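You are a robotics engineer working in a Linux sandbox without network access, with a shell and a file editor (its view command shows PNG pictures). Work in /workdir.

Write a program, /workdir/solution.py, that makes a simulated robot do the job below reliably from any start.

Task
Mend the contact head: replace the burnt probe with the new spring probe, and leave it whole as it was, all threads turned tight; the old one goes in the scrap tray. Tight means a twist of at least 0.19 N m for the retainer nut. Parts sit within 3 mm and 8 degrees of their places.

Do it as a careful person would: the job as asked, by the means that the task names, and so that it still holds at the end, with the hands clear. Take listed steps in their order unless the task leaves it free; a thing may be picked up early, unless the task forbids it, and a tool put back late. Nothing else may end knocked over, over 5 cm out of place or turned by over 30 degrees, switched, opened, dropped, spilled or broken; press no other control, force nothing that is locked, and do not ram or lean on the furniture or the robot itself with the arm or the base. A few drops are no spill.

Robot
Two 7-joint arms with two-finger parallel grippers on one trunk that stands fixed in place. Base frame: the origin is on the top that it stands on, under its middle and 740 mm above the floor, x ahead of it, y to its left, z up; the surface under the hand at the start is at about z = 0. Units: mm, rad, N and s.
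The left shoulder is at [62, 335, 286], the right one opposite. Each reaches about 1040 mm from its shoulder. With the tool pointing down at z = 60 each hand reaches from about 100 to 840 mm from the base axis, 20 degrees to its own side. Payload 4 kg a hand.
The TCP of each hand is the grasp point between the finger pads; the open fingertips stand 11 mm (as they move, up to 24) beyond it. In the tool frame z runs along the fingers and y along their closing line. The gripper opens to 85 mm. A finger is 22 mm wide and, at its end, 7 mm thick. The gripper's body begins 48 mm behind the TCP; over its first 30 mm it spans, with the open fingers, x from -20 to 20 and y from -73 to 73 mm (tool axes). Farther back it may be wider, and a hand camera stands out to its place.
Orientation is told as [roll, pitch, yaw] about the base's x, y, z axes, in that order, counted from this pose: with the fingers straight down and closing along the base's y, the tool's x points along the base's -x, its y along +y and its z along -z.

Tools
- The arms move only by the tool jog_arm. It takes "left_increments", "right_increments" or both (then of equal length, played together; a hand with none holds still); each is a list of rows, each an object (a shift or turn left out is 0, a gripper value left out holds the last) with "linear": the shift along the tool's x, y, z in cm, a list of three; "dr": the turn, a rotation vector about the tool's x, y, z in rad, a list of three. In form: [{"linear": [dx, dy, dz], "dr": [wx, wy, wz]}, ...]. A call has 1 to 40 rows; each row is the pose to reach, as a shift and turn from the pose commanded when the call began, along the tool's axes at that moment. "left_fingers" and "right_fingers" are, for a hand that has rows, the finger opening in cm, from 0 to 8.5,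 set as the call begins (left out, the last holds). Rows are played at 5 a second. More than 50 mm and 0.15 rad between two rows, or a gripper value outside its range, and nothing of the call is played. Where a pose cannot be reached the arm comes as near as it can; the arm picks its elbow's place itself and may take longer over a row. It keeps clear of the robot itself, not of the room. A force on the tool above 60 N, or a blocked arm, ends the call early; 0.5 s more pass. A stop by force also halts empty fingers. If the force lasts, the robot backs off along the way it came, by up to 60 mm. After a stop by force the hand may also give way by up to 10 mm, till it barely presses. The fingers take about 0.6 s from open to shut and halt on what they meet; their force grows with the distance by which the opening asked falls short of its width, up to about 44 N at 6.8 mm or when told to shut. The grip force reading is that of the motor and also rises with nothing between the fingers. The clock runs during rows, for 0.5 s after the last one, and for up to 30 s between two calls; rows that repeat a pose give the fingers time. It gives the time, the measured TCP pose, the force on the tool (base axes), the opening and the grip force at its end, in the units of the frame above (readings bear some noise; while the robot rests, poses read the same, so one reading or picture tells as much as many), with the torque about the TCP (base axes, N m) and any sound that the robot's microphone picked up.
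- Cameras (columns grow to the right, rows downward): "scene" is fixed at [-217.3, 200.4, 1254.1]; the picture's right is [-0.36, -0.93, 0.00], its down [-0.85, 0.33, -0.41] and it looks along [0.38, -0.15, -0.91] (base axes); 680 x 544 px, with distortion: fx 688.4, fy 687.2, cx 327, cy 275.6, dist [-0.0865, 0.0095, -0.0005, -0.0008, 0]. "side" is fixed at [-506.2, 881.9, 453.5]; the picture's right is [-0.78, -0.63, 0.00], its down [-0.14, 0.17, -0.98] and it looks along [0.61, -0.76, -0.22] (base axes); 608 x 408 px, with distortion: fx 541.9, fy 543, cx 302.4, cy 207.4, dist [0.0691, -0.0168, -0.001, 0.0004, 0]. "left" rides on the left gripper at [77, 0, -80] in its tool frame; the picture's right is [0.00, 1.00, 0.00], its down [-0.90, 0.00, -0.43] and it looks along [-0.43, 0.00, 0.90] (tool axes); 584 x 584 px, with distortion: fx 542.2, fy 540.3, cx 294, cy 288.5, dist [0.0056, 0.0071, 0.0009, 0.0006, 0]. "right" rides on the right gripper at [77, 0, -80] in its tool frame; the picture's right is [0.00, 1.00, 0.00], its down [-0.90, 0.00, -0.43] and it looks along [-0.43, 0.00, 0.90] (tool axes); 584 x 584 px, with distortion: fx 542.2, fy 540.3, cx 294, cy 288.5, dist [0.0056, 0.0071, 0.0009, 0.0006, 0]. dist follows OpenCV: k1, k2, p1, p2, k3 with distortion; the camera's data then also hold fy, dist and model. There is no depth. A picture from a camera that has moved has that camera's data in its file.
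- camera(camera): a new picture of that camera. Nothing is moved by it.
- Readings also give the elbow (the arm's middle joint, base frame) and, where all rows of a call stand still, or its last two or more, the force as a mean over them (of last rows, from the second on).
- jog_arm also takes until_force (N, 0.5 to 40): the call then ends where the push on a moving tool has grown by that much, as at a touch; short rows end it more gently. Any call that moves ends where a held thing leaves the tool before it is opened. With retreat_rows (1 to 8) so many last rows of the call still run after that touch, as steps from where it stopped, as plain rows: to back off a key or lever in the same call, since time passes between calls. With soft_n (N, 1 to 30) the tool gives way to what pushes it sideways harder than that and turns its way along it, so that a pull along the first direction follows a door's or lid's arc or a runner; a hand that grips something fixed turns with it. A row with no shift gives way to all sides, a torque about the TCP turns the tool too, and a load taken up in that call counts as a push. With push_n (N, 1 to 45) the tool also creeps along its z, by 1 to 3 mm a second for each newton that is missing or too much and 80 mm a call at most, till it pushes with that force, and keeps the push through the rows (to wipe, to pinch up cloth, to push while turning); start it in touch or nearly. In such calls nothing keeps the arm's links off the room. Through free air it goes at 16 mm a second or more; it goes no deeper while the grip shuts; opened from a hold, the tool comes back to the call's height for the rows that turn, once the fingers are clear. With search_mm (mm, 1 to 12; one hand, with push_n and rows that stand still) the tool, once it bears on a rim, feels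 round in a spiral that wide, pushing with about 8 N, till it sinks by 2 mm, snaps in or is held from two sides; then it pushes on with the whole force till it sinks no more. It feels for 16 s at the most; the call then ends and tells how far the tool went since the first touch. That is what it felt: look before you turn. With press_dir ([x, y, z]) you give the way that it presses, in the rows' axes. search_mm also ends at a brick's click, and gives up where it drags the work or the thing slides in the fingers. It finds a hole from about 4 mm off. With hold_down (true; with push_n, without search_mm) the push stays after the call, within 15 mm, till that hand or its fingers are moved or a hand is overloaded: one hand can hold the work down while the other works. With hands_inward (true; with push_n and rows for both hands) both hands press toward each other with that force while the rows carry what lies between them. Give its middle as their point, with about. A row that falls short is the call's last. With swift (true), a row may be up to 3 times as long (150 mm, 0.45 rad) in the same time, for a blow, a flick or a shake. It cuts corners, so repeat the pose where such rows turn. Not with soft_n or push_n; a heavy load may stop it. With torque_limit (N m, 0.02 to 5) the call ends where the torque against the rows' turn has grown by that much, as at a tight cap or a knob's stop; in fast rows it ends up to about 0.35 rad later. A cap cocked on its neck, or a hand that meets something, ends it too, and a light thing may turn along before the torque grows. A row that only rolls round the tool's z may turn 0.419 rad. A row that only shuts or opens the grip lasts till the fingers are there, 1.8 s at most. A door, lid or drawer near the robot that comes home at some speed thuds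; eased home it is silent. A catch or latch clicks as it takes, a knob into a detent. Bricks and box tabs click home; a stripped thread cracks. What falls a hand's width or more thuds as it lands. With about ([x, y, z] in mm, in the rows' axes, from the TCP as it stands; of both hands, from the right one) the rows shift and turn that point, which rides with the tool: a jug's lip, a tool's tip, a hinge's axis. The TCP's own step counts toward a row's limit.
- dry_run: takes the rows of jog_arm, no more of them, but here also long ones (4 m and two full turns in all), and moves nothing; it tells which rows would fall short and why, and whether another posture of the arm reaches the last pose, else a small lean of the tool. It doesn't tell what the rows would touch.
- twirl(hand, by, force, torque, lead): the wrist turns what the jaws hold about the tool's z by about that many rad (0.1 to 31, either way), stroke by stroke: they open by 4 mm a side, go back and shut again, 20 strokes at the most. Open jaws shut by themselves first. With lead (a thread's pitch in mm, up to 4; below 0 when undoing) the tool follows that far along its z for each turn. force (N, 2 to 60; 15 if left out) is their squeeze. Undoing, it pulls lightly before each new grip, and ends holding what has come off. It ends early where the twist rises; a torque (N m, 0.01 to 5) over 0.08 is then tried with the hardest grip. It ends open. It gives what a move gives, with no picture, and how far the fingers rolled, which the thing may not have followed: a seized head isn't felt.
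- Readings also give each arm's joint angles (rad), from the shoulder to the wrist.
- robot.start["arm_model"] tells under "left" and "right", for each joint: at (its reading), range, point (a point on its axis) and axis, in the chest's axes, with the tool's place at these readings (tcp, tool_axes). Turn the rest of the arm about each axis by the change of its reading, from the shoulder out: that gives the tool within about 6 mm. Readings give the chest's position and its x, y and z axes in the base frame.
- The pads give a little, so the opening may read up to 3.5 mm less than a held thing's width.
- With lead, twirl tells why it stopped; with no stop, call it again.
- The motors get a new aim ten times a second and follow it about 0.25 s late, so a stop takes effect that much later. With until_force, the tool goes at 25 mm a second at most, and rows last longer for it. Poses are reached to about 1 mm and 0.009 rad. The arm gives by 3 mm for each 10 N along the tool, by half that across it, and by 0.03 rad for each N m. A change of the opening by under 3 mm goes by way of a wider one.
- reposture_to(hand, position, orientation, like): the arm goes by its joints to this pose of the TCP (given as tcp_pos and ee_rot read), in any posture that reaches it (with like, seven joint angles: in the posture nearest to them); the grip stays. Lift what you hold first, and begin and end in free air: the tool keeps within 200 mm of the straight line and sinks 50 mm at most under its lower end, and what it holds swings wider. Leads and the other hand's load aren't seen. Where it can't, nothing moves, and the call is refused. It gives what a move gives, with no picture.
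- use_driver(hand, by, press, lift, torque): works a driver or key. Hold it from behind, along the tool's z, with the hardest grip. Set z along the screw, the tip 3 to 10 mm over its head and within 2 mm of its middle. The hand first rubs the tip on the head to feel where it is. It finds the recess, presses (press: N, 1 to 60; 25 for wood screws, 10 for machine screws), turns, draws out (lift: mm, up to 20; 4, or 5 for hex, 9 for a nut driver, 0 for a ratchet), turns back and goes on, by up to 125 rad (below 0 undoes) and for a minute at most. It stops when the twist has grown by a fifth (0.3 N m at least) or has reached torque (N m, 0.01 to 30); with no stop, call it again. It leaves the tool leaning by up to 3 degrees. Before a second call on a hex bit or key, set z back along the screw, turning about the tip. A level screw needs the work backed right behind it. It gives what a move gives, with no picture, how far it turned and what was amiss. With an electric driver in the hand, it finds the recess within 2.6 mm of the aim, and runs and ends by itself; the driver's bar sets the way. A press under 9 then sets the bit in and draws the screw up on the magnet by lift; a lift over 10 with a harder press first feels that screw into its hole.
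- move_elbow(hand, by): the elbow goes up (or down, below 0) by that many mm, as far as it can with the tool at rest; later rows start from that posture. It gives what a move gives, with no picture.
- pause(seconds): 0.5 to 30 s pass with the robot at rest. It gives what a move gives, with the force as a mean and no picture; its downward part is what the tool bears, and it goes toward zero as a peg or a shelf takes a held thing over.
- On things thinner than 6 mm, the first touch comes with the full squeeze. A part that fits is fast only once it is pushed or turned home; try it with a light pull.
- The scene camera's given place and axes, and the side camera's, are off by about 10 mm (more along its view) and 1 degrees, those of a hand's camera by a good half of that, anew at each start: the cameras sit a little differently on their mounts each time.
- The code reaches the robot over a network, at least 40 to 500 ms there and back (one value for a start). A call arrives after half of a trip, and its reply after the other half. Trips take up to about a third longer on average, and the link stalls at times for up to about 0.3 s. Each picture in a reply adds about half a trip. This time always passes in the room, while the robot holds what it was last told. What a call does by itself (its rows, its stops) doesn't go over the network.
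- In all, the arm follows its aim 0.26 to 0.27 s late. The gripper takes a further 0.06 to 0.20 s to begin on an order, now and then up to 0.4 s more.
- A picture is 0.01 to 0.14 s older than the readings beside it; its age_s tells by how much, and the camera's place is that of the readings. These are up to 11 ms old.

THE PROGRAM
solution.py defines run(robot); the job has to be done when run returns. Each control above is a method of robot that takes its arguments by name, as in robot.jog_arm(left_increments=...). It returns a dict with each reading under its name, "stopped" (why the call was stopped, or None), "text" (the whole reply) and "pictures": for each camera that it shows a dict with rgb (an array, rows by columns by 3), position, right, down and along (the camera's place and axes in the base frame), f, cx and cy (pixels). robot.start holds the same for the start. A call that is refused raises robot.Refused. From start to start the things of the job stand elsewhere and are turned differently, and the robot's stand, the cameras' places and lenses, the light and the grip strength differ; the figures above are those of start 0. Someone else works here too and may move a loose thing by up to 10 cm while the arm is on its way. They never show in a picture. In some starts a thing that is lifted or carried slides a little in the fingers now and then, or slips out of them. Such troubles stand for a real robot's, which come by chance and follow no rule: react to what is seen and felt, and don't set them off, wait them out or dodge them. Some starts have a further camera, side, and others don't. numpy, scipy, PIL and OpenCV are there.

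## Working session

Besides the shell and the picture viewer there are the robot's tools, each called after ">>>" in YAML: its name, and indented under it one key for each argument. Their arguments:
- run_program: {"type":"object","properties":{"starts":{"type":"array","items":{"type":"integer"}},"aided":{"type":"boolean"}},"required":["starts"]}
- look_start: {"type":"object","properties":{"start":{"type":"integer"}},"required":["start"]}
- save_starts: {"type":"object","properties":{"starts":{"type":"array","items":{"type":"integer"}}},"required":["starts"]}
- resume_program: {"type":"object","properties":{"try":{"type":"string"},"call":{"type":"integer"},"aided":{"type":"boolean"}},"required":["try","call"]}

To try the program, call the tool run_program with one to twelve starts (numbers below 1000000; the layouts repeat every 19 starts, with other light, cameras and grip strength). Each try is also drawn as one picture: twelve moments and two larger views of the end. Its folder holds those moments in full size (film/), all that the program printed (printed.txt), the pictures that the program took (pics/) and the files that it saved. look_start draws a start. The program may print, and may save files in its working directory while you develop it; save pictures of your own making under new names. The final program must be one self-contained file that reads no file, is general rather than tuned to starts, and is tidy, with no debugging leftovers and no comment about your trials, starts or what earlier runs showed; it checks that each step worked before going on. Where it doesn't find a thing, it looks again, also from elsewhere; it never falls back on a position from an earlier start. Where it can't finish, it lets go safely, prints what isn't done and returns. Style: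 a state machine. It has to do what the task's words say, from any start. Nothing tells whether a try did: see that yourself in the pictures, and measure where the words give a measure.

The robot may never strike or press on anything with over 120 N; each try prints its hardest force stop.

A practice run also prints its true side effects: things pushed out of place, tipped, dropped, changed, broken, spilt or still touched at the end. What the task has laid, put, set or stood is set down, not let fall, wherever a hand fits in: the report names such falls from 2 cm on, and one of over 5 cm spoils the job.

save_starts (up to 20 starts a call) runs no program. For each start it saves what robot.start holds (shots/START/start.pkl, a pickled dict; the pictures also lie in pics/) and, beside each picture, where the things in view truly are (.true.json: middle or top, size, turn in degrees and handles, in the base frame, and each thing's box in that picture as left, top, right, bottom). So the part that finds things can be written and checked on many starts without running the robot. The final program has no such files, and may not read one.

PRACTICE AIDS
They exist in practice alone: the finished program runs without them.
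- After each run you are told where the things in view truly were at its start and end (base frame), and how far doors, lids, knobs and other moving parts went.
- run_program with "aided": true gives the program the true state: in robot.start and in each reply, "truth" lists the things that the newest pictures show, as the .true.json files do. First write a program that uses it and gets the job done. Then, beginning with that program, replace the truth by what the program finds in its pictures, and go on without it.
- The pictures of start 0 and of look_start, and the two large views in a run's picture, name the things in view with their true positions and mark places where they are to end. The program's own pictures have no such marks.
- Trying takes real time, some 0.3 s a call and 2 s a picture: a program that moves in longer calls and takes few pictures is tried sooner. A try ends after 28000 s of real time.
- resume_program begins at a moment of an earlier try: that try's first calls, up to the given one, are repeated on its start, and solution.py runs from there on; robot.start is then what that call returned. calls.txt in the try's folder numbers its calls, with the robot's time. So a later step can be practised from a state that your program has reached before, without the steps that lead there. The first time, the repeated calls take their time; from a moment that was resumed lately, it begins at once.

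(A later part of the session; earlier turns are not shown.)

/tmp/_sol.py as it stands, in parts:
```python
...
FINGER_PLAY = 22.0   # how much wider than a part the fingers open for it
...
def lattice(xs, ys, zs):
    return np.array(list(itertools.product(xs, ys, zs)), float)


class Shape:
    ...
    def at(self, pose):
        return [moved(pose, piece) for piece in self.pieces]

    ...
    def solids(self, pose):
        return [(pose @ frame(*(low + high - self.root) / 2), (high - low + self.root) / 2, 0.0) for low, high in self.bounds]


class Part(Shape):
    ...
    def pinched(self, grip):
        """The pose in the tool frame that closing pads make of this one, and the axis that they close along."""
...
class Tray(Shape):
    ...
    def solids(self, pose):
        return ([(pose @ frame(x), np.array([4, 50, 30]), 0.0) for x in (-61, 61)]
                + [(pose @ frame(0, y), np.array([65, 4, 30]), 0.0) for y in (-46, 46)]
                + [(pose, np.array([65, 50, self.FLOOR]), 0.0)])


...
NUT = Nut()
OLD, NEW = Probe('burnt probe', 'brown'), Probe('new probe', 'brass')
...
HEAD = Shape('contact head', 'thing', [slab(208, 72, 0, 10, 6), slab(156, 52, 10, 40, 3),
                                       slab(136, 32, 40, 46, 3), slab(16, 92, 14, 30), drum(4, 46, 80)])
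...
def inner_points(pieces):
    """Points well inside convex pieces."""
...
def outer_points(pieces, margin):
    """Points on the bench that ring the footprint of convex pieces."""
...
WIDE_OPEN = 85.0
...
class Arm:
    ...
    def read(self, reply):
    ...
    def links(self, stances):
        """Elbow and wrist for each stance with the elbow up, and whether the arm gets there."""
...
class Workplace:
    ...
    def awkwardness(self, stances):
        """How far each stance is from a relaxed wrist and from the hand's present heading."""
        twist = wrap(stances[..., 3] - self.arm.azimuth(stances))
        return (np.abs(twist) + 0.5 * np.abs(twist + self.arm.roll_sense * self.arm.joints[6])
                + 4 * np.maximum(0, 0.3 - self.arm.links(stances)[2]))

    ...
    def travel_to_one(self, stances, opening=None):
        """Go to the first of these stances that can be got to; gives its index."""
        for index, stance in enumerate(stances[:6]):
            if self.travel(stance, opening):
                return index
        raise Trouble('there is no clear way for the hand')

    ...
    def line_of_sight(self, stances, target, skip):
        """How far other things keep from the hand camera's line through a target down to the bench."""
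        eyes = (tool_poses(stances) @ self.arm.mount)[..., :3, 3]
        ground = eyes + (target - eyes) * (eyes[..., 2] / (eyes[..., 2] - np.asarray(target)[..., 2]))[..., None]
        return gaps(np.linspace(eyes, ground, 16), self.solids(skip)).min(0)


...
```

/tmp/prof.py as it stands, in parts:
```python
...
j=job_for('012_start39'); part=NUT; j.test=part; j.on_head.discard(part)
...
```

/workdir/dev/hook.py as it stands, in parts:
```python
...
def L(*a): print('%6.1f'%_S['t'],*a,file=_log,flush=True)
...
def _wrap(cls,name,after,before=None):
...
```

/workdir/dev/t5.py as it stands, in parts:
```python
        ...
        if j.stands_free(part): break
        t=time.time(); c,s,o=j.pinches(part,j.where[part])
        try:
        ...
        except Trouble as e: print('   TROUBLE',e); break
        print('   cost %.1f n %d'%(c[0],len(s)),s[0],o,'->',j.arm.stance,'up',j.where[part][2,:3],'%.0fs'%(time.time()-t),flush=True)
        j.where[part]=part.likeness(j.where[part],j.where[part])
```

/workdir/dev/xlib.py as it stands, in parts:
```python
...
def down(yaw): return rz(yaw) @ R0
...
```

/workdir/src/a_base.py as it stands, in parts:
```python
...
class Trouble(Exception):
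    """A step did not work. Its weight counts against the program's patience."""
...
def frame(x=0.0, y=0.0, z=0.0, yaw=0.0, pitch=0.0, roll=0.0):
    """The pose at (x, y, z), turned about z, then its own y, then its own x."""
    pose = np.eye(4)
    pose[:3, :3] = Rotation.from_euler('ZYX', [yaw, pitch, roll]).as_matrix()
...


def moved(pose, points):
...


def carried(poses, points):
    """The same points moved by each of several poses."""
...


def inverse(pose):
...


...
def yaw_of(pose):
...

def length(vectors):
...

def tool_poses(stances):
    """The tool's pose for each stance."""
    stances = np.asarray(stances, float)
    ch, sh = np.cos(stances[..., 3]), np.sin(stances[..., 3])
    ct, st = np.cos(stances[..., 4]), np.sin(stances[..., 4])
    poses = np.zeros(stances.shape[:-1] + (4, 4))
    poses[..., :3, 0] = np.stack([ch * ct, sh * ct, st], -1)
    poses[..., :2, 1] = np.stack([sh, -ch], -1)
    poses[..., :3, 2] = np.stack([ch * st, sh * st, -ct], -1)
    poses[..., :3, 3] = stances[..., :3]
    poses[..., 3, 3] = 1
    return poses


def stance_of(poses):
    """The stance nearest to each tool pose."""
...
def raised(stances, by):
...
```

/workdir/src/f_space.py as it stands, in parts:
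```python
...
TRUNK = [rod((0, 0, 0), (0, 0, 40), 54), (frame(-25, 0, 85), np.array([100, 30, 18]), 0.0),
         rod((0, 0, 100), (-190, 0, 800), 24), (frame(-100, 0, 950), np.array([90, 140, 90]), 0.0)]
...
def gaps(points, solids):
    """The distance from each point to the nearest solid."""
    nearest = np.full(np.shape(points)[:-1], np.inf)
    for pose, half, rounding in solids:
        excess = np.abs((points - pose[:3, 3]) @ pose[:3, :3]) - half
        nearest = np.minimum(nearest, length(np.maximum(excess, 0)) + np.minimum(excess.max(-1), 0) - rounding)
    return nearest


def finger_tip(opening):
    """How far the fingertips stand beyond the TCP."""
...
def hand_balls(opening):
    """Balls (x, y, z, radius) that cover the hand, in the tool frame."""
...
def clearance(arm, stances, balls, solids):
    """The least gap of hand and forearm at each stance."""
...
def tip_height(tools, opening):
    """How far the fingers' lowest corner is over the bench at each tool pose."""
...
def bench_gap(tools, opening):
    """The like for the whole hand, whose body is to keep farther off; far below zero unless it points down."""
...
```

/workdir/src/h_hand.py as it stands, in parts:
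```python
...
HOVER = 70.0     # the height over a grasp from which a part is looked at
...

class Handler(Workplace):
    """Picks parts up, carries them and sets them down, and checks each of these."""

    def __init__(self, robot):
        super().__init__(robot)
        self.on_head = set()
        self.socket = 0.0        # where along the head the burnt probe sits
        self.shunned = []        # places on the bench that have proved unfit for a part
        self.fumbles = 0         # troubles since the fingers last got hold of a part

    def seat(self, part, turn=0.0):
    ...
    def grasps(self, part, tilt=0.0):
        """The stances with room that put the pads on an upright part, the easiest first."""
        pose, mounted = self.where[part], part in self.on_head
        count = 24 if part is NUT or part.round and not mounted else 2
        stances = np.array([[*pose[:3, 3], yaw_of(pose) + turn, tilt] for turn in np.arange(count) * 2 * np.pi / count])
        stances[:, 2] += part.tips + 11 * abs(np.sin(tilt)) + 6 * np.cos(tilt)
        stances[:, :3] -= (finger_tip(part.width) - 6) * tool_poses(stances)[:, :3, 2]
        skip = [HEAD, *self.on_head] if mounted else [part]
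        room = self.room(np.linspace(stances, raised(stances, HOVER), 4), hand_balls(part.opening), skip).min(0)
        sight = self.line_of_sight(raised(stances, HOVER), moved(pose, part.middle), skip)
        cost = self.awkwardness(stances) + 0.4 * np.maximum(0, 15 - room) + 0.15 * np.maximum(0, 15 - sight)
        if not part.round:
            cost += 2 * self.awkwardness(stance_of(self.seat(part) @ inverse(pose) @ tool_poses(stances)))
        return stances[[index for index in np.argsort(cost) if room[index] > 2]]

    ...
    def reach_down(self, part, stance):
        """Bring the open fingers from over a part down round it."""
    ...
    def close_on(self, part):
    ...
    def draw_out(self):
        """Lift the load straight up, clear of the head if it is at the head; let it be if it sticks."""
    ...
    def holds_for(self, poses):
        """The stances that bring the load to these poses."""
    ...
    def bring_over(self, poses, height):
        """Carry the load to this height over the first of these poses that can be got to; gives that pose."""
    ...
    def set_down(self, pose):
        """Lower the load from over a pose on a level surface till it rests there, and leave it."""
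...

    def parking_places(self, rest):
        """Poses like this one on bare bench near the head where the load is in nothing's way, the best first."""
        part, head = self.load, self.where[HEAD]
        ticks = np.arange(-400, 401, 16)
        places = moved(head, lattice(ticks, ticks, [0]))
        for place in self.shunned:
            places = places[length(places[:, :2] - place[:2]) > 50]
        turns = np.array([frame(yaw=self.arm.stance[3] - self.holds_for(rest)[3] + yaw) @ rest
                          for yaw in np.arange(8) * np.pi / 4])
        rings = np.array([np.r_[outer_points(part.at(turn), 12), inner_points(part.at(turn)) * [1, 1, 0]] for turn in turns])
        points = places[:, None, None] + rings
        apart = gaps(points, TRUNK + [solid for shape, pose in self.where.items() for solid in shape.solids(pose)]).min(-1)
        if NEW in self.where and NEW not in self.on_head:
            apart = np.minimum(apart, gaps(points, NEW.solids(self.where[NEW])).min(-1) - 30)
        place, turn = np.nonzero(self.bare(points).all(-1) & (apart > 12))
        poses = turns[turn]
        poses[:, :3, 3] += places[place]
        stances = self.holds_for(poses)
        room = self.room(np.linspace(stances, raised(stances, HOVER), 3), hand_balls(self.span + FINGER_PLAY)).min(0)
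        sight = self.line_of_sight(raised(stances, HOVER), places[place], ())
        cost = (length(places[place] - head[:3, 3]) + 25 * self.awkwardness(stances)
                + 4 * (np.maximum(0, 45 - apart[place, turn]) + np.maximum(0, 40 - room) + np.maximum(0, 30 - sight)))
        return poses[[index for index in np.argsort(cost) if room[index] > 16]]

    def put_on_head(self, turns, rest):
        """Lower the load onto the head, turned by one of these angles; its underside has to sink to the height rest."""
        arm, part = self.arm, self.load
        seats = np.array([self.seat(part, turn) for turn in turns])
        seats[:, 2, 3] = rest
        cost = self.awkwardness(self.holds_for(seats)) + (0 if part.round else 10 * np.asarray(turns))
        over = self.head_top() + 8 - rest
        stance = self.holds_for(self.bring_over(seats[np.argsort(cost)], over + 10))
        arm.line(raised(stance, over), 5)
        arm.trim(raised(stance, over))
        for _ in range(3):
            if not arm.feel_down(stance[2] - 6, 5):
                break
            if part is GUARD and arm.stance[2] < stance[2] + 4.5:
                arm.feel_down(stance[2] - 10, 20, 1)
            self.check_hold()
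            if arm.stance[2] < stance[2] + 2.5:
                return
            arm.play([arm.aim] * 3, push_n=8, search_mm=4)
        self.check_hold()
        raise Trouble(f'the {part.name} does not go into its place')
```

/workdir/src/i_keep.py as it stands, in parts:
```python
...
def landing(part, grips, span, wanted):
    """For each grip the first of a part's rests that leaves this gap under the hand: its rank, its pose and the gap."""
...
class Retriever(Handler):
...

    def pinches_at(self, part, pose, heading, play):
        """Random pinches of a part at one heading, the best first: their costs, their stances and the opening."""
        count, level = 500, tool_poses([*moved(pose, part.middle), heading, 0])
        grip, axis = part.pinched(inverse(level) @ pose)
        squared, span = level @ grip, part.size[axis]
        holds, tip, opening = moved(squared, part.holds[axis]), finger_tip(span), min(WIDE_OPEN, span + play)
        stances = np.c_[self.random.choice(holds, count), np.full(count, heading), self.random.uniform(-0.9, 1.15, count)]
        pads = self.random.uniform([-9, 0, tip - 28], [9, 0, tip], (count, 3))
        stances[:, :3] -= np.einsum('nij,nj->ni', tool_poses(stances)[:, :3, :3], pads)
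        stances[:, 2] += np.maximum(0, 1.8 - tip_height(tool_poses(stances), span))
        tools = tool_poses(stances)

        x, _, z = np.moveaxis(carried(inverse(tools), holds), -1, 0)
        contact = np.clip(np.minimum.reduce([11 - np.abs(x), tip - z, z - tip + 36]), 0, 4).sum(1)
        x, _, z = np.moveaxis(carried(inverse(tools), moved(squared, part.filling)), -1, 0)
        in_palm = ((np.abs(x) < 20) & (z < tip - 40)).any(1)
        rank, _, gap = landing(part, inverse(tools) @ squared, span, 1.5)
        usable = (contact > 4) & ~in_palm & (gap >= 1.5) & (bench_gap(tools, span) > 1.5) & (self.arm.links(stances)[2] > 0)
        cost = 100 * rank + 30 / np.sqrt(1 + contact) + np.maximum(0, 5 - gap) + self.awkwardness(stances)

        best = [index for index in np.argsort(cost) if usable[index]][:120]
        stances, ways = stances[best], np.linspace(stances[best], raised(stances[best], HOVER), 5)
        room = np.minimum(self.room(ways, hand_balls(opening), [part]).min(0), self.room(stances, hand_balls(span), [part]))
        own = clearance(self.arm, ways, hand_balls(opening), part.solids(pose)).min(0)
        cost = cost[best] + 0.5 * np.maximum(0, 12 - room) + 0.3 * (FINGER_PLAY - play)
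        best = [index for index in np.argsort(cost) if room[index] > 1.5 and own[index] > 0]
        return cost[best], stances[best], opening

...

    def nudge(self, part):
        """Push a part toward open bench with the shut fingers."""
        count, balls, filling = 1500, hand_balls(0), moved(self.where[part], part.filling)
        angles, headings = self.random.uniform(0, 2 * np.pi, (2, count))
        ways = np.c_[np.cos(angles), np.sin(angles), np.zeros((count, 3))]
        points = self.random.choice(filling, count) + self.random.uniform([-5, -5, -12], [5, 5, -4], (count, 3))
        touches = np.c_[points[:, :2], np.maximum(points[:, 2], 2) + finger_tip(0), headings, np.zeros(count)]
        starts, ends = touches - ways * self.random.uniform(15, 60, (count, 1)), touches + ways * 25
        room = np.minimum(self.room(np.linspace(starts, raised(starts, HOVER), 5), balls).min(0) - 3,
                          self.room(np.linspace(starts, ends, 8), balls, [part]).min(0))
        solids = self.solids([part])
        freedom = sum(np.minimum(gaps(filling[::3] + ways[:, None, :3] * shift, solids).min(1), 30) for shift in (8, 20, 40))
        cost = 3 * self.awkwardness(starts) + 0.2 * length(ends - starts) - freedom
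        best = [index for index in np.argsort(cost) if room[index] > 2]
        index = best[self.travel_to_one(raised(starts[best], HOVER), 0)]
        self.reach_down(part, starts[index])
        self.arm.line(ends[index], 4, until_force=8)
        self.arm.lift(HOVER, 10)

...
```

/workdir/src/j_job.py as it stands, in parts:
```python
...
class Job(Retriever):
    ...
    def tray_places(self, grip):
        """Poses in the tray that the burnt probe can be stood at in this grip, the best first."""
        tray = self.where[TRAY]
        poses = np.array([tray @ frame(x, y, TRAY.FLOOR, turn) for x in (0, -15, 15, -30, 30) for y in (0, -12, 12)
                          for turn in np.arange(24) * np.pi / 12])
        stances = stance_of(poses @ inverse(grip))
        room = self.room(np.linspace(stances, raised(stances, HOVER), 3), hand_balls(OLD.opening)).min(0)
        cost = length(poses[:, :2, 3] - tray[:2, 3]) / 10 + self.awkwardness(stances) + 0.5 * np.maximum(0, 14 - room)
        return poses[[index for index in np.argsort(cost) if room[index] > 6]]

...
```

```bash
cd /workdir && cat dev/hook.py dev/drop.py dev/lib.py; cat /tmp/prof.py
```

```text
# ---- development hook
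import pickle, time, traceback, functools
np.set_printoptions(precision=2, suppress=True, linewidth=220)
_log=open('log.txt','w'); _S=dict(t=0,job=None,truth=None,n=0,pics=[],troubles=[],share=0,score=0,seen={})
def L(*a): print('%6.1f'%_S['t'],*a,file=_log,flush=True)
_print=print
def print(*a,**k):
    if 'file' in k: return _print(*a,**k)
    L('PRINT',_S.get('state'),*a); _print('%d %s'%(_S['t'],_S.get('state')),' '.join(map(str,a)).replace('Trouble: ','').replace('the right arm was stopped: stopped in ','').replace('; the commanded pose is now the measured one','')[:110])
_NAMES={'guard':'probe guard','nut':'retainer nut','retainer':'probe retainer','burnt probe':'burnt probe','new probe':'spring probe','scrap tray':'scrap tray','spares block':'spares block'}
def _true(shape,truth=None):
    truth=truth or _S['truth']
    if not truth or shape.name not in _NAMES: return None
    c=[t for t in truth if t['name']==_NAMES[shape.name] and 'foot_top_z' in t]
    if shape is NEW:
        j=_S['job']; h=inverse(j.where[HEAD]); k=[]
        for t in c:
            p=moved(h,t['centre'])
            if abs(p[1])<2 and abs(t['foot_top_z'][0]-32)<2 and any(abs(p[0]-x)<2 and x!=j.socket for x in SOCKETS): continue
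            k.append(t)
        c=k
    return c[0] if c else None
def _ts(t): return None if t is None else (t['centre'],t['yaw'],t['tilt'],t['foot_top_z'])
def _inhand(r):
    j=_S['job']
    if not j.load or not r.get('truth'): return ''
    t=_true(j.load,r['truth'])
    if not t: return ''
    h=j.arm.side; R=Rotation.from_euler('xyz',r[h+'_ee_rot']).as_matrix()@READING_AXES
    return 'IN%s tilt %s'%(np.round(R.T@(np.array(t['centre'])-r[h+'_tcp_pos'])-moved(j.grip,j.load.middle),1),t['tilt'])
class _R:
    def __init__(s,r): s.r=r; s.start=r.start; s.Refused=r.Refused; _S['truth']=r.start.get('truth')
    def __getattr__(s,name):
        def f(**kw):
            _S['n']+=1
            try: r=getattr(s.r,name)(**kw)
            except s.r.Refused as e: L('REFUSED',name,str(e)[:300]); raise
            if 'time' in r: _S['t']=r['time']
            if name=='camera': _S['truth']=r.get('truth'); _S['pic']=r['pictures'][kw['camera']]
            else:
                h=_S['job'].arm.side
                extra=[l[:120] for l in r['text'].split('\n') if l and not l.startswith(('left_','right_','chest','time','left joints','right joints'))]
                opts={k.replace(h+'_','').replace('increments','n'):(np.round(v,2).item() if isinstance(v,float) else v if 'incre' not in k else len(v)) for k,v in kw.items() if k not in('like','orientation','position')}
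                a=Rotation.from_euler('xyz',r[h+'_ee_rot']).as_matrix()@READING_AXES
                if name!='pause' or extra or abs(r[h+'_moment'][2])>0.1: L('   #%d'%_S['n'],name,opts,r[h+'_tcp_pos'],np.array([np.arctan2(a[0,1],-a[1,1]),np.arctan2(a[2,0],-a[2,2])]),_inhand(r),'w',r[h+'_width'],'F',r[h+'_force'],'Mz',r[h+'_moment'][2],'q',np.array(r[h+'_joint angles'])[[1,2,6]],extra or '')
            return r
        return f
_look=Arm.look
def look(self):
    v=_look(self); j=_S['job']
    _S['pics'].append(dict(n=_S['n'],picture={k:x for k,x in _S['pic'].items() if k!='rgb'},tool=self.pose.copy(),width=self.width,side=self.side,mount=self.mount.copy(),truth=_S['truth'],state=_S.get('state'),
        where={k.name:p.copy() for k,p in j.where.items()},load=j.load and j.load.name,grip=j.grip))
    for t in _S['truth'] or []:
        if 'tilt' in t: _S['seen'][t['name']]=t
    v.n=_S['n']; L('  look #%d'%_S['n'],self.stance); return v
Arm.look=look
def _wrap(cls,name,after,before=None):
    f=getattr(cls,name)
    @functools.wraps(f)
    def g(self,*a,**k):
        if before: before(self,*a,**k)
        r='RAISED'
        try: r=f(self,*a,**k); return r
        finally: after(self,r,*a,**k)
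    setattr(cls,name,g)
def _ps(p): return None if p is None else np.r_[p[:3,3],np.degrees(yaw_of(p))]
def _pp(part,p): return None if p is None else (moved(p,part.middle).round(1).tolist(),round(np.degrees(yaw_of(p))),round(np.degrees(np.arccos(np.clip(p[2,2],-1,1)))))
_wrap(Workplace,'confirm',lambda s,r,part:L('  confirm',part.name,r or 'ok',_pp(part,s.where[part]),'share %.2f'%_S['share'],'TRUE',_ts(_true(part))))
_wrap(Workplace,'spot',lambda s,r,shape,*a,**k:L('  spot',shape.name,r,_ps(s.where.get(shape)),'score %.2f share %.2f'%(_S['score'],_S['share']),'TRUE',_ts(_true(shape))))
_wrap(Workplace,'travel',lambda s,r,goal,*a,**k:r or L('  NO WAY',goal))
_wrap(Workplace,'locate',lambda s,r,part,*a:L('  LOCATE',part.name,r or 'ok',_pp(part,s.where[part]),'TRUE',_ts(_true(part))))
_wrap(Handler,'feel_top',lambda s,r,*a:L('  feel_top',r))
_wrap(Sighting,'match',lambda s,r,pose:(_S.update(share=r),L('  match',s.part.name,len(s.views),_pp(s.part,pose),r if isinstance(r,str) else round(r,2))))
_wrap(Retriever,'tumble',lambda s,r,part:L('  TUMBLED',r,_pp(part,s.where.get(part))),lambda s,part:(L('  TUMBLE',part.name),_S.update(tumbles=_S.get('tumbles',0)+1)))
_wrap(Retriever,'nudge',lambda s,r,part:L('  NUDGED',r),lambda s,part:(L('  NUDGE',part.name),_S.update(nudges=_S.get('nudges',0)+1)))
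_wrap(Retriever,'pinches',lambda s,r,part,pose:pose is s.where.get(part) and L('  pinches',r if isinstance(r,str) else (r[0][:3],len(r[1]),r[1][:1],r[2])))
_bs=Job.brass_at_sockets
def _brass(self):
    for b in _bs(self): L('  brass',b); yield b
Job.brass_at_sockets=_brass
_search,_align,_cal=search,align,calibrate
def search(*a,**k):
    r=_search(*a,**k); _S['score']=r[1]; _S['share']=0
    if len(a[1])>2: L('  search',_ps(r[0]),'%.2f'%r[1])
    return r
def align(*a,**k):
    r=_align(*a,**k); _S['share']=r[1]; return r
def calibrate(arm,head,views):
    r=_cal(arm,head,views); L('  calibrate',len(views),_ps(r[0]),'share %.2f'%r[1],arm.mount[:3,3],'TRUE',_ts(_true(RETAINER))); return r
def _state(name):
    f=getattr(Job,name)
    @functools.wraps(f)
    def g(self):
        _S['state']=name; L('STATE',name,'(share %.2f)'%_S['share'])
        return f(self)
    setattr(Job,name,g)
for _n in [*STEPS,'recover','give_up']: _state(_n)
def run(robot):
    r=_R(robot); j=Job(r); _S['job']=j
    try: j.run()
    except Exception as e:
        L(traceback.format_exc()); print('EXC',repr(e)[:200])
    pickle.dump(_S['pics'],open('pics.pkl','wb'))
    _print('end',_S['state'],_S['t'],_S['n'],'tumbles',_S.get('tumbles',0),'nudges',_S.get('nudges',0),'cpu %d'%time.process_time())

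# ---- deliberate drops (practice only)
_rng=np.random.default_rng()
_RANGES={'remove_guard':(50,260),'remove_nut':(15,220),'remove_retainer':(15,220),'scrap_burnt_probe':(30,260),'fit_new_probe':(30,260),'fit_retainer':(30,280),'fit_nut':(30,280),'fit_guard':(40,300)}
_S['plan']={str(k):_rng.uniform(*_RANGES[k]) for k in _rng.choice(list(_RANGES),_DROPS,replace=False)}
_play=Arm.play
def _dropping_play(self,poses,opening=None,**stops):
    j=_S['job']; st=_S.get('state')
    if st not in _S['plan'] or not j.load or 'search_mm' in stops: return _play(self,poses,opening,**stops)
    way=np.cumsum(length(np.diff([self.aim[:3,3]]+[p[:3,3] for p in poses],axis=0)))
    if way[-1]<_S['plan'][st]:
        _S['plan'][st]-=way[-1]; return _play(self,poses,opening,**stops)
    k=int(np.searchsorted(way,_S['plan'].pop(st)))
    r=k and _play(self,poses[:k],opening,**stops)
    if r: return r
    L('  DROP',j.load.name,'at',self.pose[:3,3])
    _play(self,poses[k:k+2],min(85,self.width+(30 if self.width<50 else 14)))
    self.aim=self.pose.copy(); j.where[j.load],j.load=j.load_pose(),None
    raise Trouble('dropped on purpose')
Arm.play=_dropping_play
import sys; sys.path.insert(0,'/workdir/dev')
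from data import *
import os
_src=''.join(open('/workdir/src/'+f).read() for f in sorted(os.listdir('/workdir/src')) if f[1]=='_' and f.endswith('.py'))
open('/tmp/_sol.py','w').write(_src)
exec(compile(_src,'/tmp/_sol.py','exec'))
import mont
NOMINAL=np.eye(4); NOMINAL[:3,:3]=Cn; NOMINAL[:3,3]=cn
class FakeArm:
    def __init__(s): s.mount=NOMINAL.copy()
def mkview(x,arm):
    arm.pose=x['tool']; arm.width=x['width']; v=View(x['picture'],arm); v.rgb=x['picture']['rgb']; v.x=x; return v
def draw(v,items,im=None):
    im=v.rgb[:,:,::-1].copy() if im is None else im
    for pieces,pose in items:
        for p in pieces:
            f=v.project(moved(pose,p)).astype(np.float32); h=cv2.convexHull(f)
            cv2.polylines(im,[np.round(h*16).astype(np.int32)],True,(0,0,255),1,cv2.LINE_AA,4)
    return im
def old9(f,arm):
    p=pickle.load(open(glob.glob('/workdir/runs/'+f)[0],'rb')); c,C=cam(p); T=np.eye(4); T[:3,:3]=C@Cn.T; T[:3,3]=c-np.array([0.6,-1.1,0.7])-T[:3,:3]@cn
    return mkview(dict(picture=p,tool=T,width=p['last']['right_width'],truth=p['truth']),arm)
def tpose(t): return frame(t['centre'][0],t['centre'][1],t['foot_top_z'][0],np.radians(t['yaw']))
def tfind(truth,name): return [t for t in truth if t['name']==name and 'centre' in t]
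SHAPES={s.name:s for s in (GUARD,NUT,RETAINER,OLD,NEW,TRAY,BLOCK,HEAD,LEAFLET)}
TNAMES={'guard':'probe guard','nut':'retainer nut','retainer':'probe retainer','burnt probe':'burnt probe','new probe':'spring probe','scrap tray':'scrap tray','spares block':'spares block'}
def runpics(d):
    d=glob.glob('/workdir/runs/'+d)[0]; xs=pickle.load(open(d+'/pics.pkl','rb'))
    fs=[f for f in sorted(glob.glob(d+'/pics/*.png'),key=lambda f:int(os.path.basename(f).split('_')[0])) if not os.path.basename(f).startswith('000') and ('right' in f or 'left' in f)]
    fs=fs[-len(xs):] if len(fs)!=len(xs) else fs
    for x,f in zip(xs,fs): x['file']=f; x['run']=os.path.basename(d)
    return {x['n']:x for x in xs}
def view_of(x,mount=None):
    a=FakeArm(); a.mount=x['mount'] if mount is None else mount
    y=dict(x); y['picture']=dict(x['picture'],rgb=cv2.imread(x['file'])[:,:,::-1].copy()); return mkview(y,a)
def others_of(x,skip): return [p for k,pose in x['where'].items() if k!=skip for p in SHAPES[k].at(pose)]
def gray(a): return (np.clip(a,0,1)*255).astype(np.uint8)[:,:,None].repeat(3,2)
def label(im,t): im=np.ascontiguousarray(im); cv2.putText(im,t,(5,18),0,0.6,(0,0,255),1); return im
import sys; sys.argv=['x','','0']
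exec(open('/workdir/dev/t5.py').read().split('rng=np')[0])
import cProfile,pstats
j=job_for('012_start39'); part=NUT; j.test=part; j.on_head.discard(part)
j.where[part]=frame(170,278,0,1)@part.rests[2]
cProfile.run('j.tumble(part)','/tmp/p.out'); pstats.Stats('/tmp/p.out').sort_stats('cumtime').print_stats(16)
```

```bash
cd /workdir && python3 - <<'EOF'
import re
def sub(f,a,b):
    s=open(f).read(); assert s.count(a)==1,(f,a,s.count(a)); open(f,'w').write(s.replace(a,b))
sub('src/f_space.py','''    nearest = np.full(np.shape(points)[:-1], np.inf)
    for pose, half, rounding in solids:
        excess = np.abs((points - pose[:3, 3]) @ pose[:3, :3]) - half
        nearest = np.minimum(nearest, length(np.maximum(excess, 0)) + np.minimum(excess.max(-1), 0) - rounding)
    return nearest
''','''    flat = np.reshape(points, (-1, 3))
    nearest = np.full(len(flat), np.inf)
    for first in range(0, len(flat), 20000):
        batch, least = np.ascontiguousarray(flat[first:first + 20000].T, np.float32), nearest[first:first + 20000]
        for pose, half, rounding in solids:
            axes = np.float32(pose[:3, :3].T)
            excess = np.abs(axes @ batch - axes @ np.float32(pose[:3, 3:])) - np.float32(half)[:, None]
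            gap = np.sqrt((np.maximum(excess, 0) ** 2).sum(0)) + np.minimum(excess.max(0), 0)
            np.minimum(least, gap - rounding, out=least)
    return nearest.reshape(np.shape(points)[:-1])
''')
sub('src/h_hand.py','''        count = 24 if part is NUT or part.round and not mounted else 2
        stances = np.array([[*pose[:3, 3], yaw_of(pose) + turn, tilt] for turn in np.arange(count) * 2 * np.pi / count])
        stances[:, 2] += part.tips + 11 * abs(np.sin(tilt)) + 6 * np.cos(tilt)
        stances[:, :3] -= (finger_tip(part.width) - 6) * tool_poses(stances)[:, :3, 2]
''','''        stances = upright_grasps(part, pose, 24 if part is NUT or part.round and not mounted else 2, tilt)
''')
sub('src/h_hand.py','''

class Handler(Workplace):''','''

def upright_grasps(part, pose, count, tilt=0.0):
    """So many stances, spread evenly round an upright part, that put the pads on it."""
    stances = np.array([[*pose[:3, 3], yaw_of(pose) + turn, tilt] for turn in np.arange(count) * 2 * np.pi / count])
    stances[:, 2] += part.tips + 11 * abs(np.sin(tilt)) + 6 * np.cos(tilt)
    stances[:, :3] -= (finger_tip(part.width) - 6) * tool_poses(stances)[:, :3, 2]
    return stances


class Handler(Workplace):''')
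s=open('src/h_hand.py').read()
a=s.index('    def parking_places'); b=s.index('    def put_on_head')
s=s[:a]+'''    def parking_places(self, rest):
        """Poses like this one on bare bench near the head where the load is in nothing's way, the best first."""
        part, head = self.load, self.where[HEAD]
        ticks = np.arange(-396, 397, 18)
        places = moved(head, lattice(ticks, ticks, [0]))
        for place in self.shunned:
            places = places[length(places[:, :2] - place[:2]) > 50]
        turns = [frame(yaw=self.arm.stance[3] - self.holds_for(rest)[3] + yaw) @ rest for yaw in np.arange(8) * np.pi / 4]
        poses = np.tile(turns, (len(places), 1, 1))
        poses[:, :3, 3] += np.repeat(places, len(turns), axis=0)
        ring = np.r_[outer_points(part.at(rest), 12), inner_points(part.at(rest)) * [1, 1, 0]]
        stances, rings = self.holds_for(poses), carried(poses @ inverse(rest), ring)
        apart = gaps(rings, TRUNK + [solid for shape, pose in self.where.items() for solid in shape.solids(pose)]).min(-1)
        if NEW in self.where and NEW not in self.on_head:
            apart = np.minimum(apart, gaps(rings, NEW.solids(self.where[NEW])).min(-1) - 30)
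        cost = length(poses[:, :2, 3] - head[:2, 3]) + 25 * self.awkwardness(stances) + 4 * np.maximum(0, 45 - apart)

        best = ranked(cost, (apart > 12) & (self.arm.links(stances)[2] > 0))[:3000]
        poses, stances, bare = poses[best], stances[best], self.bare(rings[best]).all(-1)
        room = self.room(np.linspace(stances, raised(stances, HOVER), 3), hand_balls(self.span + FINGER_PLAY)).min(0)
        sight = self.line_of_sight(raised(stances, HOVER), poses[:, :3, 3] * [1, 1, 0], ())
        return poses[ranked(cost[best] + 4 * (np.maximum(0, 40 - room) + np.maximum(0, 30 - sight)), bare & (room > 16))]

'''+s[b:]
s=s.replace("stances[[index for index in np.argsort(cost) if room[index] > 2]]","stances[ranked(cost, room > 2)]")
open('src/h_hand.py','w').write(s)
sub('src/a_base.py','''def tool_poses(''','''def ranked(costs, usable):
    """The indices of the usable entries, the cheapest first."""
    order = np.argsort(costs)
    return order[usable[order]]


def tool_poses(''')
sub('src/j_job.py',"poses[[index for index in np.argsort(cost) if room[index] > 6]]","poses[ranked(cost, room > 6)]")
sub('src/i_keep.py',"best = [index for index in np.argsort(cost) if room[index] > 2]","best = ranked(cost, room > 2)")
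s=open('src/i_keep.py').read()
a=s.index('    def pinches_at'); b=s.index('    def nudge')
s=s[:a]+'''    def pinches_at(self, part, pose, heading):
        """Random pinches at one heading that clear the bench: their stances, their costs and the part's width in them.

        The cost tells above all how far from upright the part can then be set down.
        """
        count, level = 1200, tool_poses([*moved(pose, part.middle), heading, 0])
        grip, axis = part.pinched(inverse(level) @ pose)
        squared, span = level @ grip, part.size[axis]
        holds, tip = moved(squared, part.holds[axis]), finger_tip(span)
        stances = np.c_[self.random.choice(holds, count), np.full(count, heading), self.random.uniform(-0.9, 1.15, count)]
        pads = self.random.uniform([-9, 0, tip - 28], [9, 0, tip], (count, 3))
        stances[:, :3] -= np.einsum('nij,nj->ni', tool_poses(stances)[:, :3, :3], pads)
        stances[:, 2] += np.maximum(0, 1.8 - tip_height(tool_poses(stances), span))
        tools = tool_poses(stances)

        x, _, z = np.moveaxis(carried(inverse(tools), holds), -1, 0)
        contact = np.clip(np.minimum.reduce([11 - np.abs(x), tip - z, z - tip + 36]), 0, 4).sum(1)
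        x, _, z = np.moveaxis(carried(inverse(tools), moved(squared, part.filling)), -1, 0)
        in_palm = ((np.abs(x) < 20) & (z < tip - 40)).any(1)
        rank, _, gap = landing(part, inverse(tools) @ squared, span, 1.5)
        cost = 100 * rank + 30 / np.sqrt(1 + contact) + np.maximum(0, 5 - gap)
        best = ranked(cost, (contact > 4) & ~in_palm & (gap >= 1.5) & (bench_gap(tools, span) > 1.5))
        return stances[best], cost[best], span

    def pinches(self, part, pose):
        """The like for each heading from which a part at this pose can be pinched."""
        if part.round and abs(pose[2, 2]) > 0.95:
            headings = np.arange(16) * np.pi / 8
        else:
            headings = [np.arctan2(pose[0, axis], -pose[1, axis]) + turn
                        for axis in (1, 2) if abs(pose[2, axis]) < 0.45 for turn in (0, np.pi)]
        return [self.pinches_at(part, pose, heading) for heading in headings]

    def best_pinches(self, part):
        """The stances, the best first, and the opening of the best set of pinches that have room where a part lies."""
        pose, choice = self.where[part], (np.inf, [], 0)
        for (stances, cost, span), play in itertools.product(self.pinches(part, pose), (FINGER_PLAY, 10)):
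            opening, cost = min(WIDE_OPEN, span + play), cost + self.awkwardness(stances) + 0.3 * (FINGER_PLAY - play)
            ways = np.linspace(stances, raised(stances, HOVER), 5)
            room = np.minimum(self.room(ways, hand_balls(opening), [part]).min(0), self.room(stances, hand_balls(span), [part]))
            own = clearance(self.arm, ways, hand_balls(opening), part.solids(pose)).min(0)
            cost += 0.5 * np.maximum(0, 12 - room)
            best = ranked(cost, (room > 1.5) & (own > 0))
            if len(best) and cost[best[0]] < choice[0]:
                choice = cost[best[0]], stances[best], opening
        return choice[1:]

    def sequels(self, part, rest):
        """Some of the stances that would bring a part on from a rest."""
        if rest[2, 2] > 0.99:
            return upright_grasps(part, rest, 12 if part.round else 2)
        stances, cost = (np.concatenate(column) for column in list(zip(*self.pinches(part, rest)))[:2])
        return self.random.choice(stances[cost < cost.min() + 4], 16)

    def put_aside(self):
        """Set the load down on free bench as near to upright as the grip allows, with room for taking it again."""
        part = self.load
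        rest = landing(part, self.grip[None], self.span, 0.0)[1][0]
        places = self.parking_places(rest)
        if not len(places):
            raise Trouble(f'there is no bare place for the {part.name}')
        stances = stance_of((places @ inverse(rest))[:, None] @ tool_poses(self.sequels(part, rest)))
        room = self.room(np.array([stances, raised(stances, HOVER)]), hand_balls(part.opening)).min(0)
        fit = ((room > 14) & (self.arm.links(stances)[2] > 0.1)).mean(1)
        self.set_down(self.bring_over(places[np.argsort(-np.minimum(fit, 0.12), kind='stable')], 50))

    def tumble(self, part):
        """Pinch a part as it lies and put it aside; gives whether there was a pinch for it."""
        stances, opening = self.best_pinches(part)
        if len(stances):
            self.shunned.append(moved(self.where[part], part.middle))
            self.reach_down(part, stances[self.travel_to_one(raised(stances, HOVER), opening)])
            self.close_on(part)
            self.draw_out()
            self.put_aside()
        return len(stances) > 0

'''+s[b:]
open('src/i_keep.py','w').write(s)
sub('dev/t5.py',"t=time.time(); c,s,o=j.pinches(part,j.where[part])","s,o=j.best_pinches(part); t=time.time()")
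sub('dev/t5.py',"'   cost %.1f n %d'%(c[0],len(s))","'   n %d'%len(s)")
sub('dev/hook.py',"_wrap(Retriever,'pinches',lambda s,r,part,pose:pose is s.where.get(part) and L('  pinches',r if isinstance(r,str) else (r[0][:3],len(r[1]),r[1][:1],r[2])))","_wrap(Retriever,'best_pinches',lambda s,r,part:L('  pinches',r if isinstance(r,str) else (len(r[0]),r[0][:1],r[1])))")
EOF
python3 /tmp/prof.py | head -30; time python3 dev/t5.py 012_start39,012_start43 0
```

```text
Mon Dec 21 22:09:28 2026    /tmp/p.out

         385693 function calls (385568 primitive calls) in 8.711 seconds

   Ordered by: cumulative time
   List reduced from 402 to 16 due to restriction <16>

   ncalls  tottime  percall  cumtime  percall filename:lineno(function)
        1    0.000    0.000    8.711    8.711 {built-in method builtins.exec}
        1    0.000    0.000    8.711    8.711 <string>:1(<module>)
        1    0.000    0.000    8.711    8.711 /tmp/_sol.py:1580(tumble)
        1    0.002    0.002    5.089    5.089 /tmp/_sol.py:1568(put_aside)
      154    2.708    0.018    3.240    0.021 /tmp/_sol.py:966(gaps)
       75    0.027    0.000    2.830    0.038 /tmp/_sol.py:1006(clearance)
        1    0.001    0.001    2.801    2.801 /tmp/_sol.py:1547(best_pinches)
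        1    0.007    0.007    2.377    2.377 /tmp/_sol.py:1414(parking_places)
       22    0.003    0.000    2.185    0.099 /tmp/_sol.py:1076(room)
        2    0.004    0.002    1.945    0.972 /tmp/_sol.py:1538(pinches)
        8    0.233    0.029    1.941    0.243 /tmp/_sol.py:1514(pinches_at)
      172    1.731    0.010    1.731    0.010 /tmp/_sol.py:39(carried)
        2    0.000    0.000    1.447    0.724 /tmp/_sol.py:1112(travel_to_one)
        2    0.004    0.002    1.447    0.724 /tmp/_sol.py:1087(travel)
       13    0.001    0.000    1.294    0.100 /tmp/_sol.py:796(posture)


39 new probe 1 [ 76.7  266.93] gap -5
   n 53 [106.74 249.21  27.2    2.61   0.73] 34.0 -> [164.37 104.31 107.3    2.61  -0.75] up [0. 0. 1.] 7s
39 nut 1 [170.37 278.03] gap -6
   n 394 [158.65 274.79  31.7    0.27  -0.15] 46.0 -> [146.4  110.18 101.7    1.84  -0.18] up [-0.92  0.    0.39] 7s
   n 200 [149.86  97.64  27.55  -1.3   -0.64] 46.0 -> [116.89 180.08 103.44   2.63   0.53] up [0. 0. 1.] 6s
39 nut 2 [198.47  96.97] gap -6
   n 293 [213.85  99.74  32.     0.18   0.15] 46.0 -> [187.5  342.17  98.88   2.53   0.87] up [0.92 0.   0.39] 5s
   n 493 [184.52 344.25  31.64   2.53   0.43] 46.0 -> [113.2  145.74 101.47   2.53   0.58] up [0.92 0.   0.39] 5s
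   n 803 [103.33 152.59  30.89   2.53  -0.08] 46.0 -> [202.12 442.58  99.67   1.75   0.9 ] up [0. 0. 1.] 4s
   n 446 [201.53 450.45  32.19   1.96   0.49] 46.0 -> [148.81 109.09 102.34   2.36   0.46] up [0. 0. 1.] 13s
39 nut 3 [139.61 198.18] gap -6
   n 469 [144.31 209.51  28.11   1.18  -0.47] 46.0 -> [472.74 465.48  94.68   0.39   1.09] up [1. 0. 0.] 11s
   n 13 [477.73 467.55  24.3    0.39   1.1 ] 46.0 -> [168.32 515.81  97.77   1.96   1.08] up [1. 0. 0.] 5s
   n 265 [164.79 524.33  27.86   1.96   0.69] 46.0 -> [274.67 519.75  95.71   1.96   1.09] up [0.92 0.   0.39] 6s
   n 187 [274.69 519.7   26.48   1.96   1.07] 46.0 -> [171.13 325.05  97.7    2.75   0.96] up [0.92 0.   0.39] 5s
   n 331 [171.66 324.83  27.49   2.75   0.98] 46.0 -> [115.65 145.65 100.9    2.75   0.58] up [0.92 0.   0.39] 6s
39 guard 1 [344.84  62.19] gap -20
   n 90 [380.18 102.5  150.57   0.85  -0.41] 62.0 -> [198.04 354.43 106.26   2.42   1.12] up [0. 0. 1.] 3s
   n 92 [191.27 360.36  47.53   2.42   0.41] 62.0 -> [172.97  90.51 117.85   2.42   0.34] up [0. 0. 1.] 3s
39 guard 2 [174.47 309.44] gap -20
   n 181 [245.87 303.81  24.33   0.37   0.02] 84.0 -> [154.77  46.94  94.69   1.15  -0.09] up [0. 1. 0.] 3s
   n 213 [156.74  51.39  23.11   1.15  -0.44] 84.0 -> [166.8  326.76 213.25   2.73   1.14] up [1. 0. 0.] 4s
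   n 164 [164.96 327.58 145.81   2.73   1.09] 84.0 -> [125.43 221.13 214.67   2.73   1.13] up [1. 0. 0.] 3s
   n 261 [125.82 220.96 145.38   2.73   0.77] 84.0 -> [128.77  93.62 212.96   2.73   0.77] up [1. 0. 0.] 3s
   n 91 [137.81 116.47 135.15   1.15  -0.38] 62.0 -> [293.6  452.32 115.41   1.94   1.14] up [0. 0. 1.] 2s
39 guard 3 [224.35  -9.95] gap -20
   n 219 [249.18 -17.76  54.13   5.98  -0.38] 62.0 -> [247.26 432.5  155.92   2.05   1.09] up [-1.  0.  0.] 3s
   n 85 [244.89 437.04 137.16   2.05   0.54] 62.0 -> [182.99 304.03 202.58   2.84   0.96] up [-1.  0.  0.] 3s
   n 58 [181.1  304.62 134.54   2.84   0.59] 62.0 -> [182.09  70.27 208.47   2.84   0.63] up [-1.  0.  0.] 3s
   n 108 [146.05  81.6  132.95   2.84  -0.61] 62.0 -> [190.54 331.19 122.17   2.05   0.88] up [0. 0. 1.] 2s
   n 77 [192.67 327.12  50.51   2.05   0.38] 62.0 -> [174.58  75.05 117.95   2.05   0.22] up [0. 0. 1.] 2s
43 new probe 1 [ 386.6  -348.51] gap -5
   n 19 [ 389.63 -347.48   28.75    0.33    0.01] 22.0 -> [ 436.87 -211.53   97.66   -0.46   -0.01] up [1. 0. 0.] 4s
   n 564 [ 460.28 -223.06   28.35   -0.46   -0.47] 34.0 -> [ 627.98 -305.38   99.2     1.9     1.09] up [0. 0. 1.] 3s
43 nut 1 [ 242.77 -359.69] gap -6
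   n 320 [ 256.16 -360.93   30.86    5.28   -0.43] 45.0 -> [ 280.26 -403.27  101.55   -1.     -0.42] up [1. 0. 0.] 6s
   n 345 [ 290.13 -390.48   28.1     0.57   -0.48] 46.0 -> [ 604.68 -490.83   96.19    1.36    1.06] up [0. 0. 1.] 4s
43 nut 2 [177.32 -65.09] gap -6
   n 180 [178.43 -48.68  30.39   0.73  -0.24] 45.0 -> [ 309.53 -406.58  103.59   -0.84   -0.21] up [1. 0. 0.] 6s
   n 347 [ 313.96 -388.68   28.1     0.73   -0.48] 46.0 -> [ 632.64 -440.25   96.19    1.51    1.06] up [0. 0. 1.] 5s
43 nut 3 [ 132.05 -181.72] gap -6
   n 258 [ 137.07 -169.6    28.07    1.18   -0.5 ] 46.0 -> [ 601.74 -490.48   94.68    1.18    1.09] up [1. 0. 0.] 12s
   TROUBLE there is no bare place for the nut
43 guard 1 [297.   -51.29] gap -20
   n 104 [249.   -51.66 140.35   3.15  -0.55] 62.0 -> [224.28 -39.81 125.92  -0.78  -1.  ] up [0. 0. 1.] 3s
43 guard 2 [ 383.67 -216.73] gap -20
   n 395 [ 433.11 -286.25   35.6     4.96   -0.56] 84.0 -> [ 501.85 -550.38  219.83   -2.11    1.06] up [-1.  0.  0.] 2s
   TROUBLE there is no bare place for the guard
43 guard 3 [ 473.48 -285.6 ] gap -20
   n 135 [ 479.97 -283.31   62.41    0.34   -0.41] 62.0 -> [ 594.13 -504.36  110.3     1.13    1.  ] up [-1.  0.  0.] 2s
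   n 204 [ 617.83 -454.75  129.53    1.13   -0.67] 62.0 -> [ 541.2  -573.45   96.61    1.13    1.  ] up [0. 0. 1.] 2s
real	4m22.402s
user	4m8.003s
sys	0m14.467s
```

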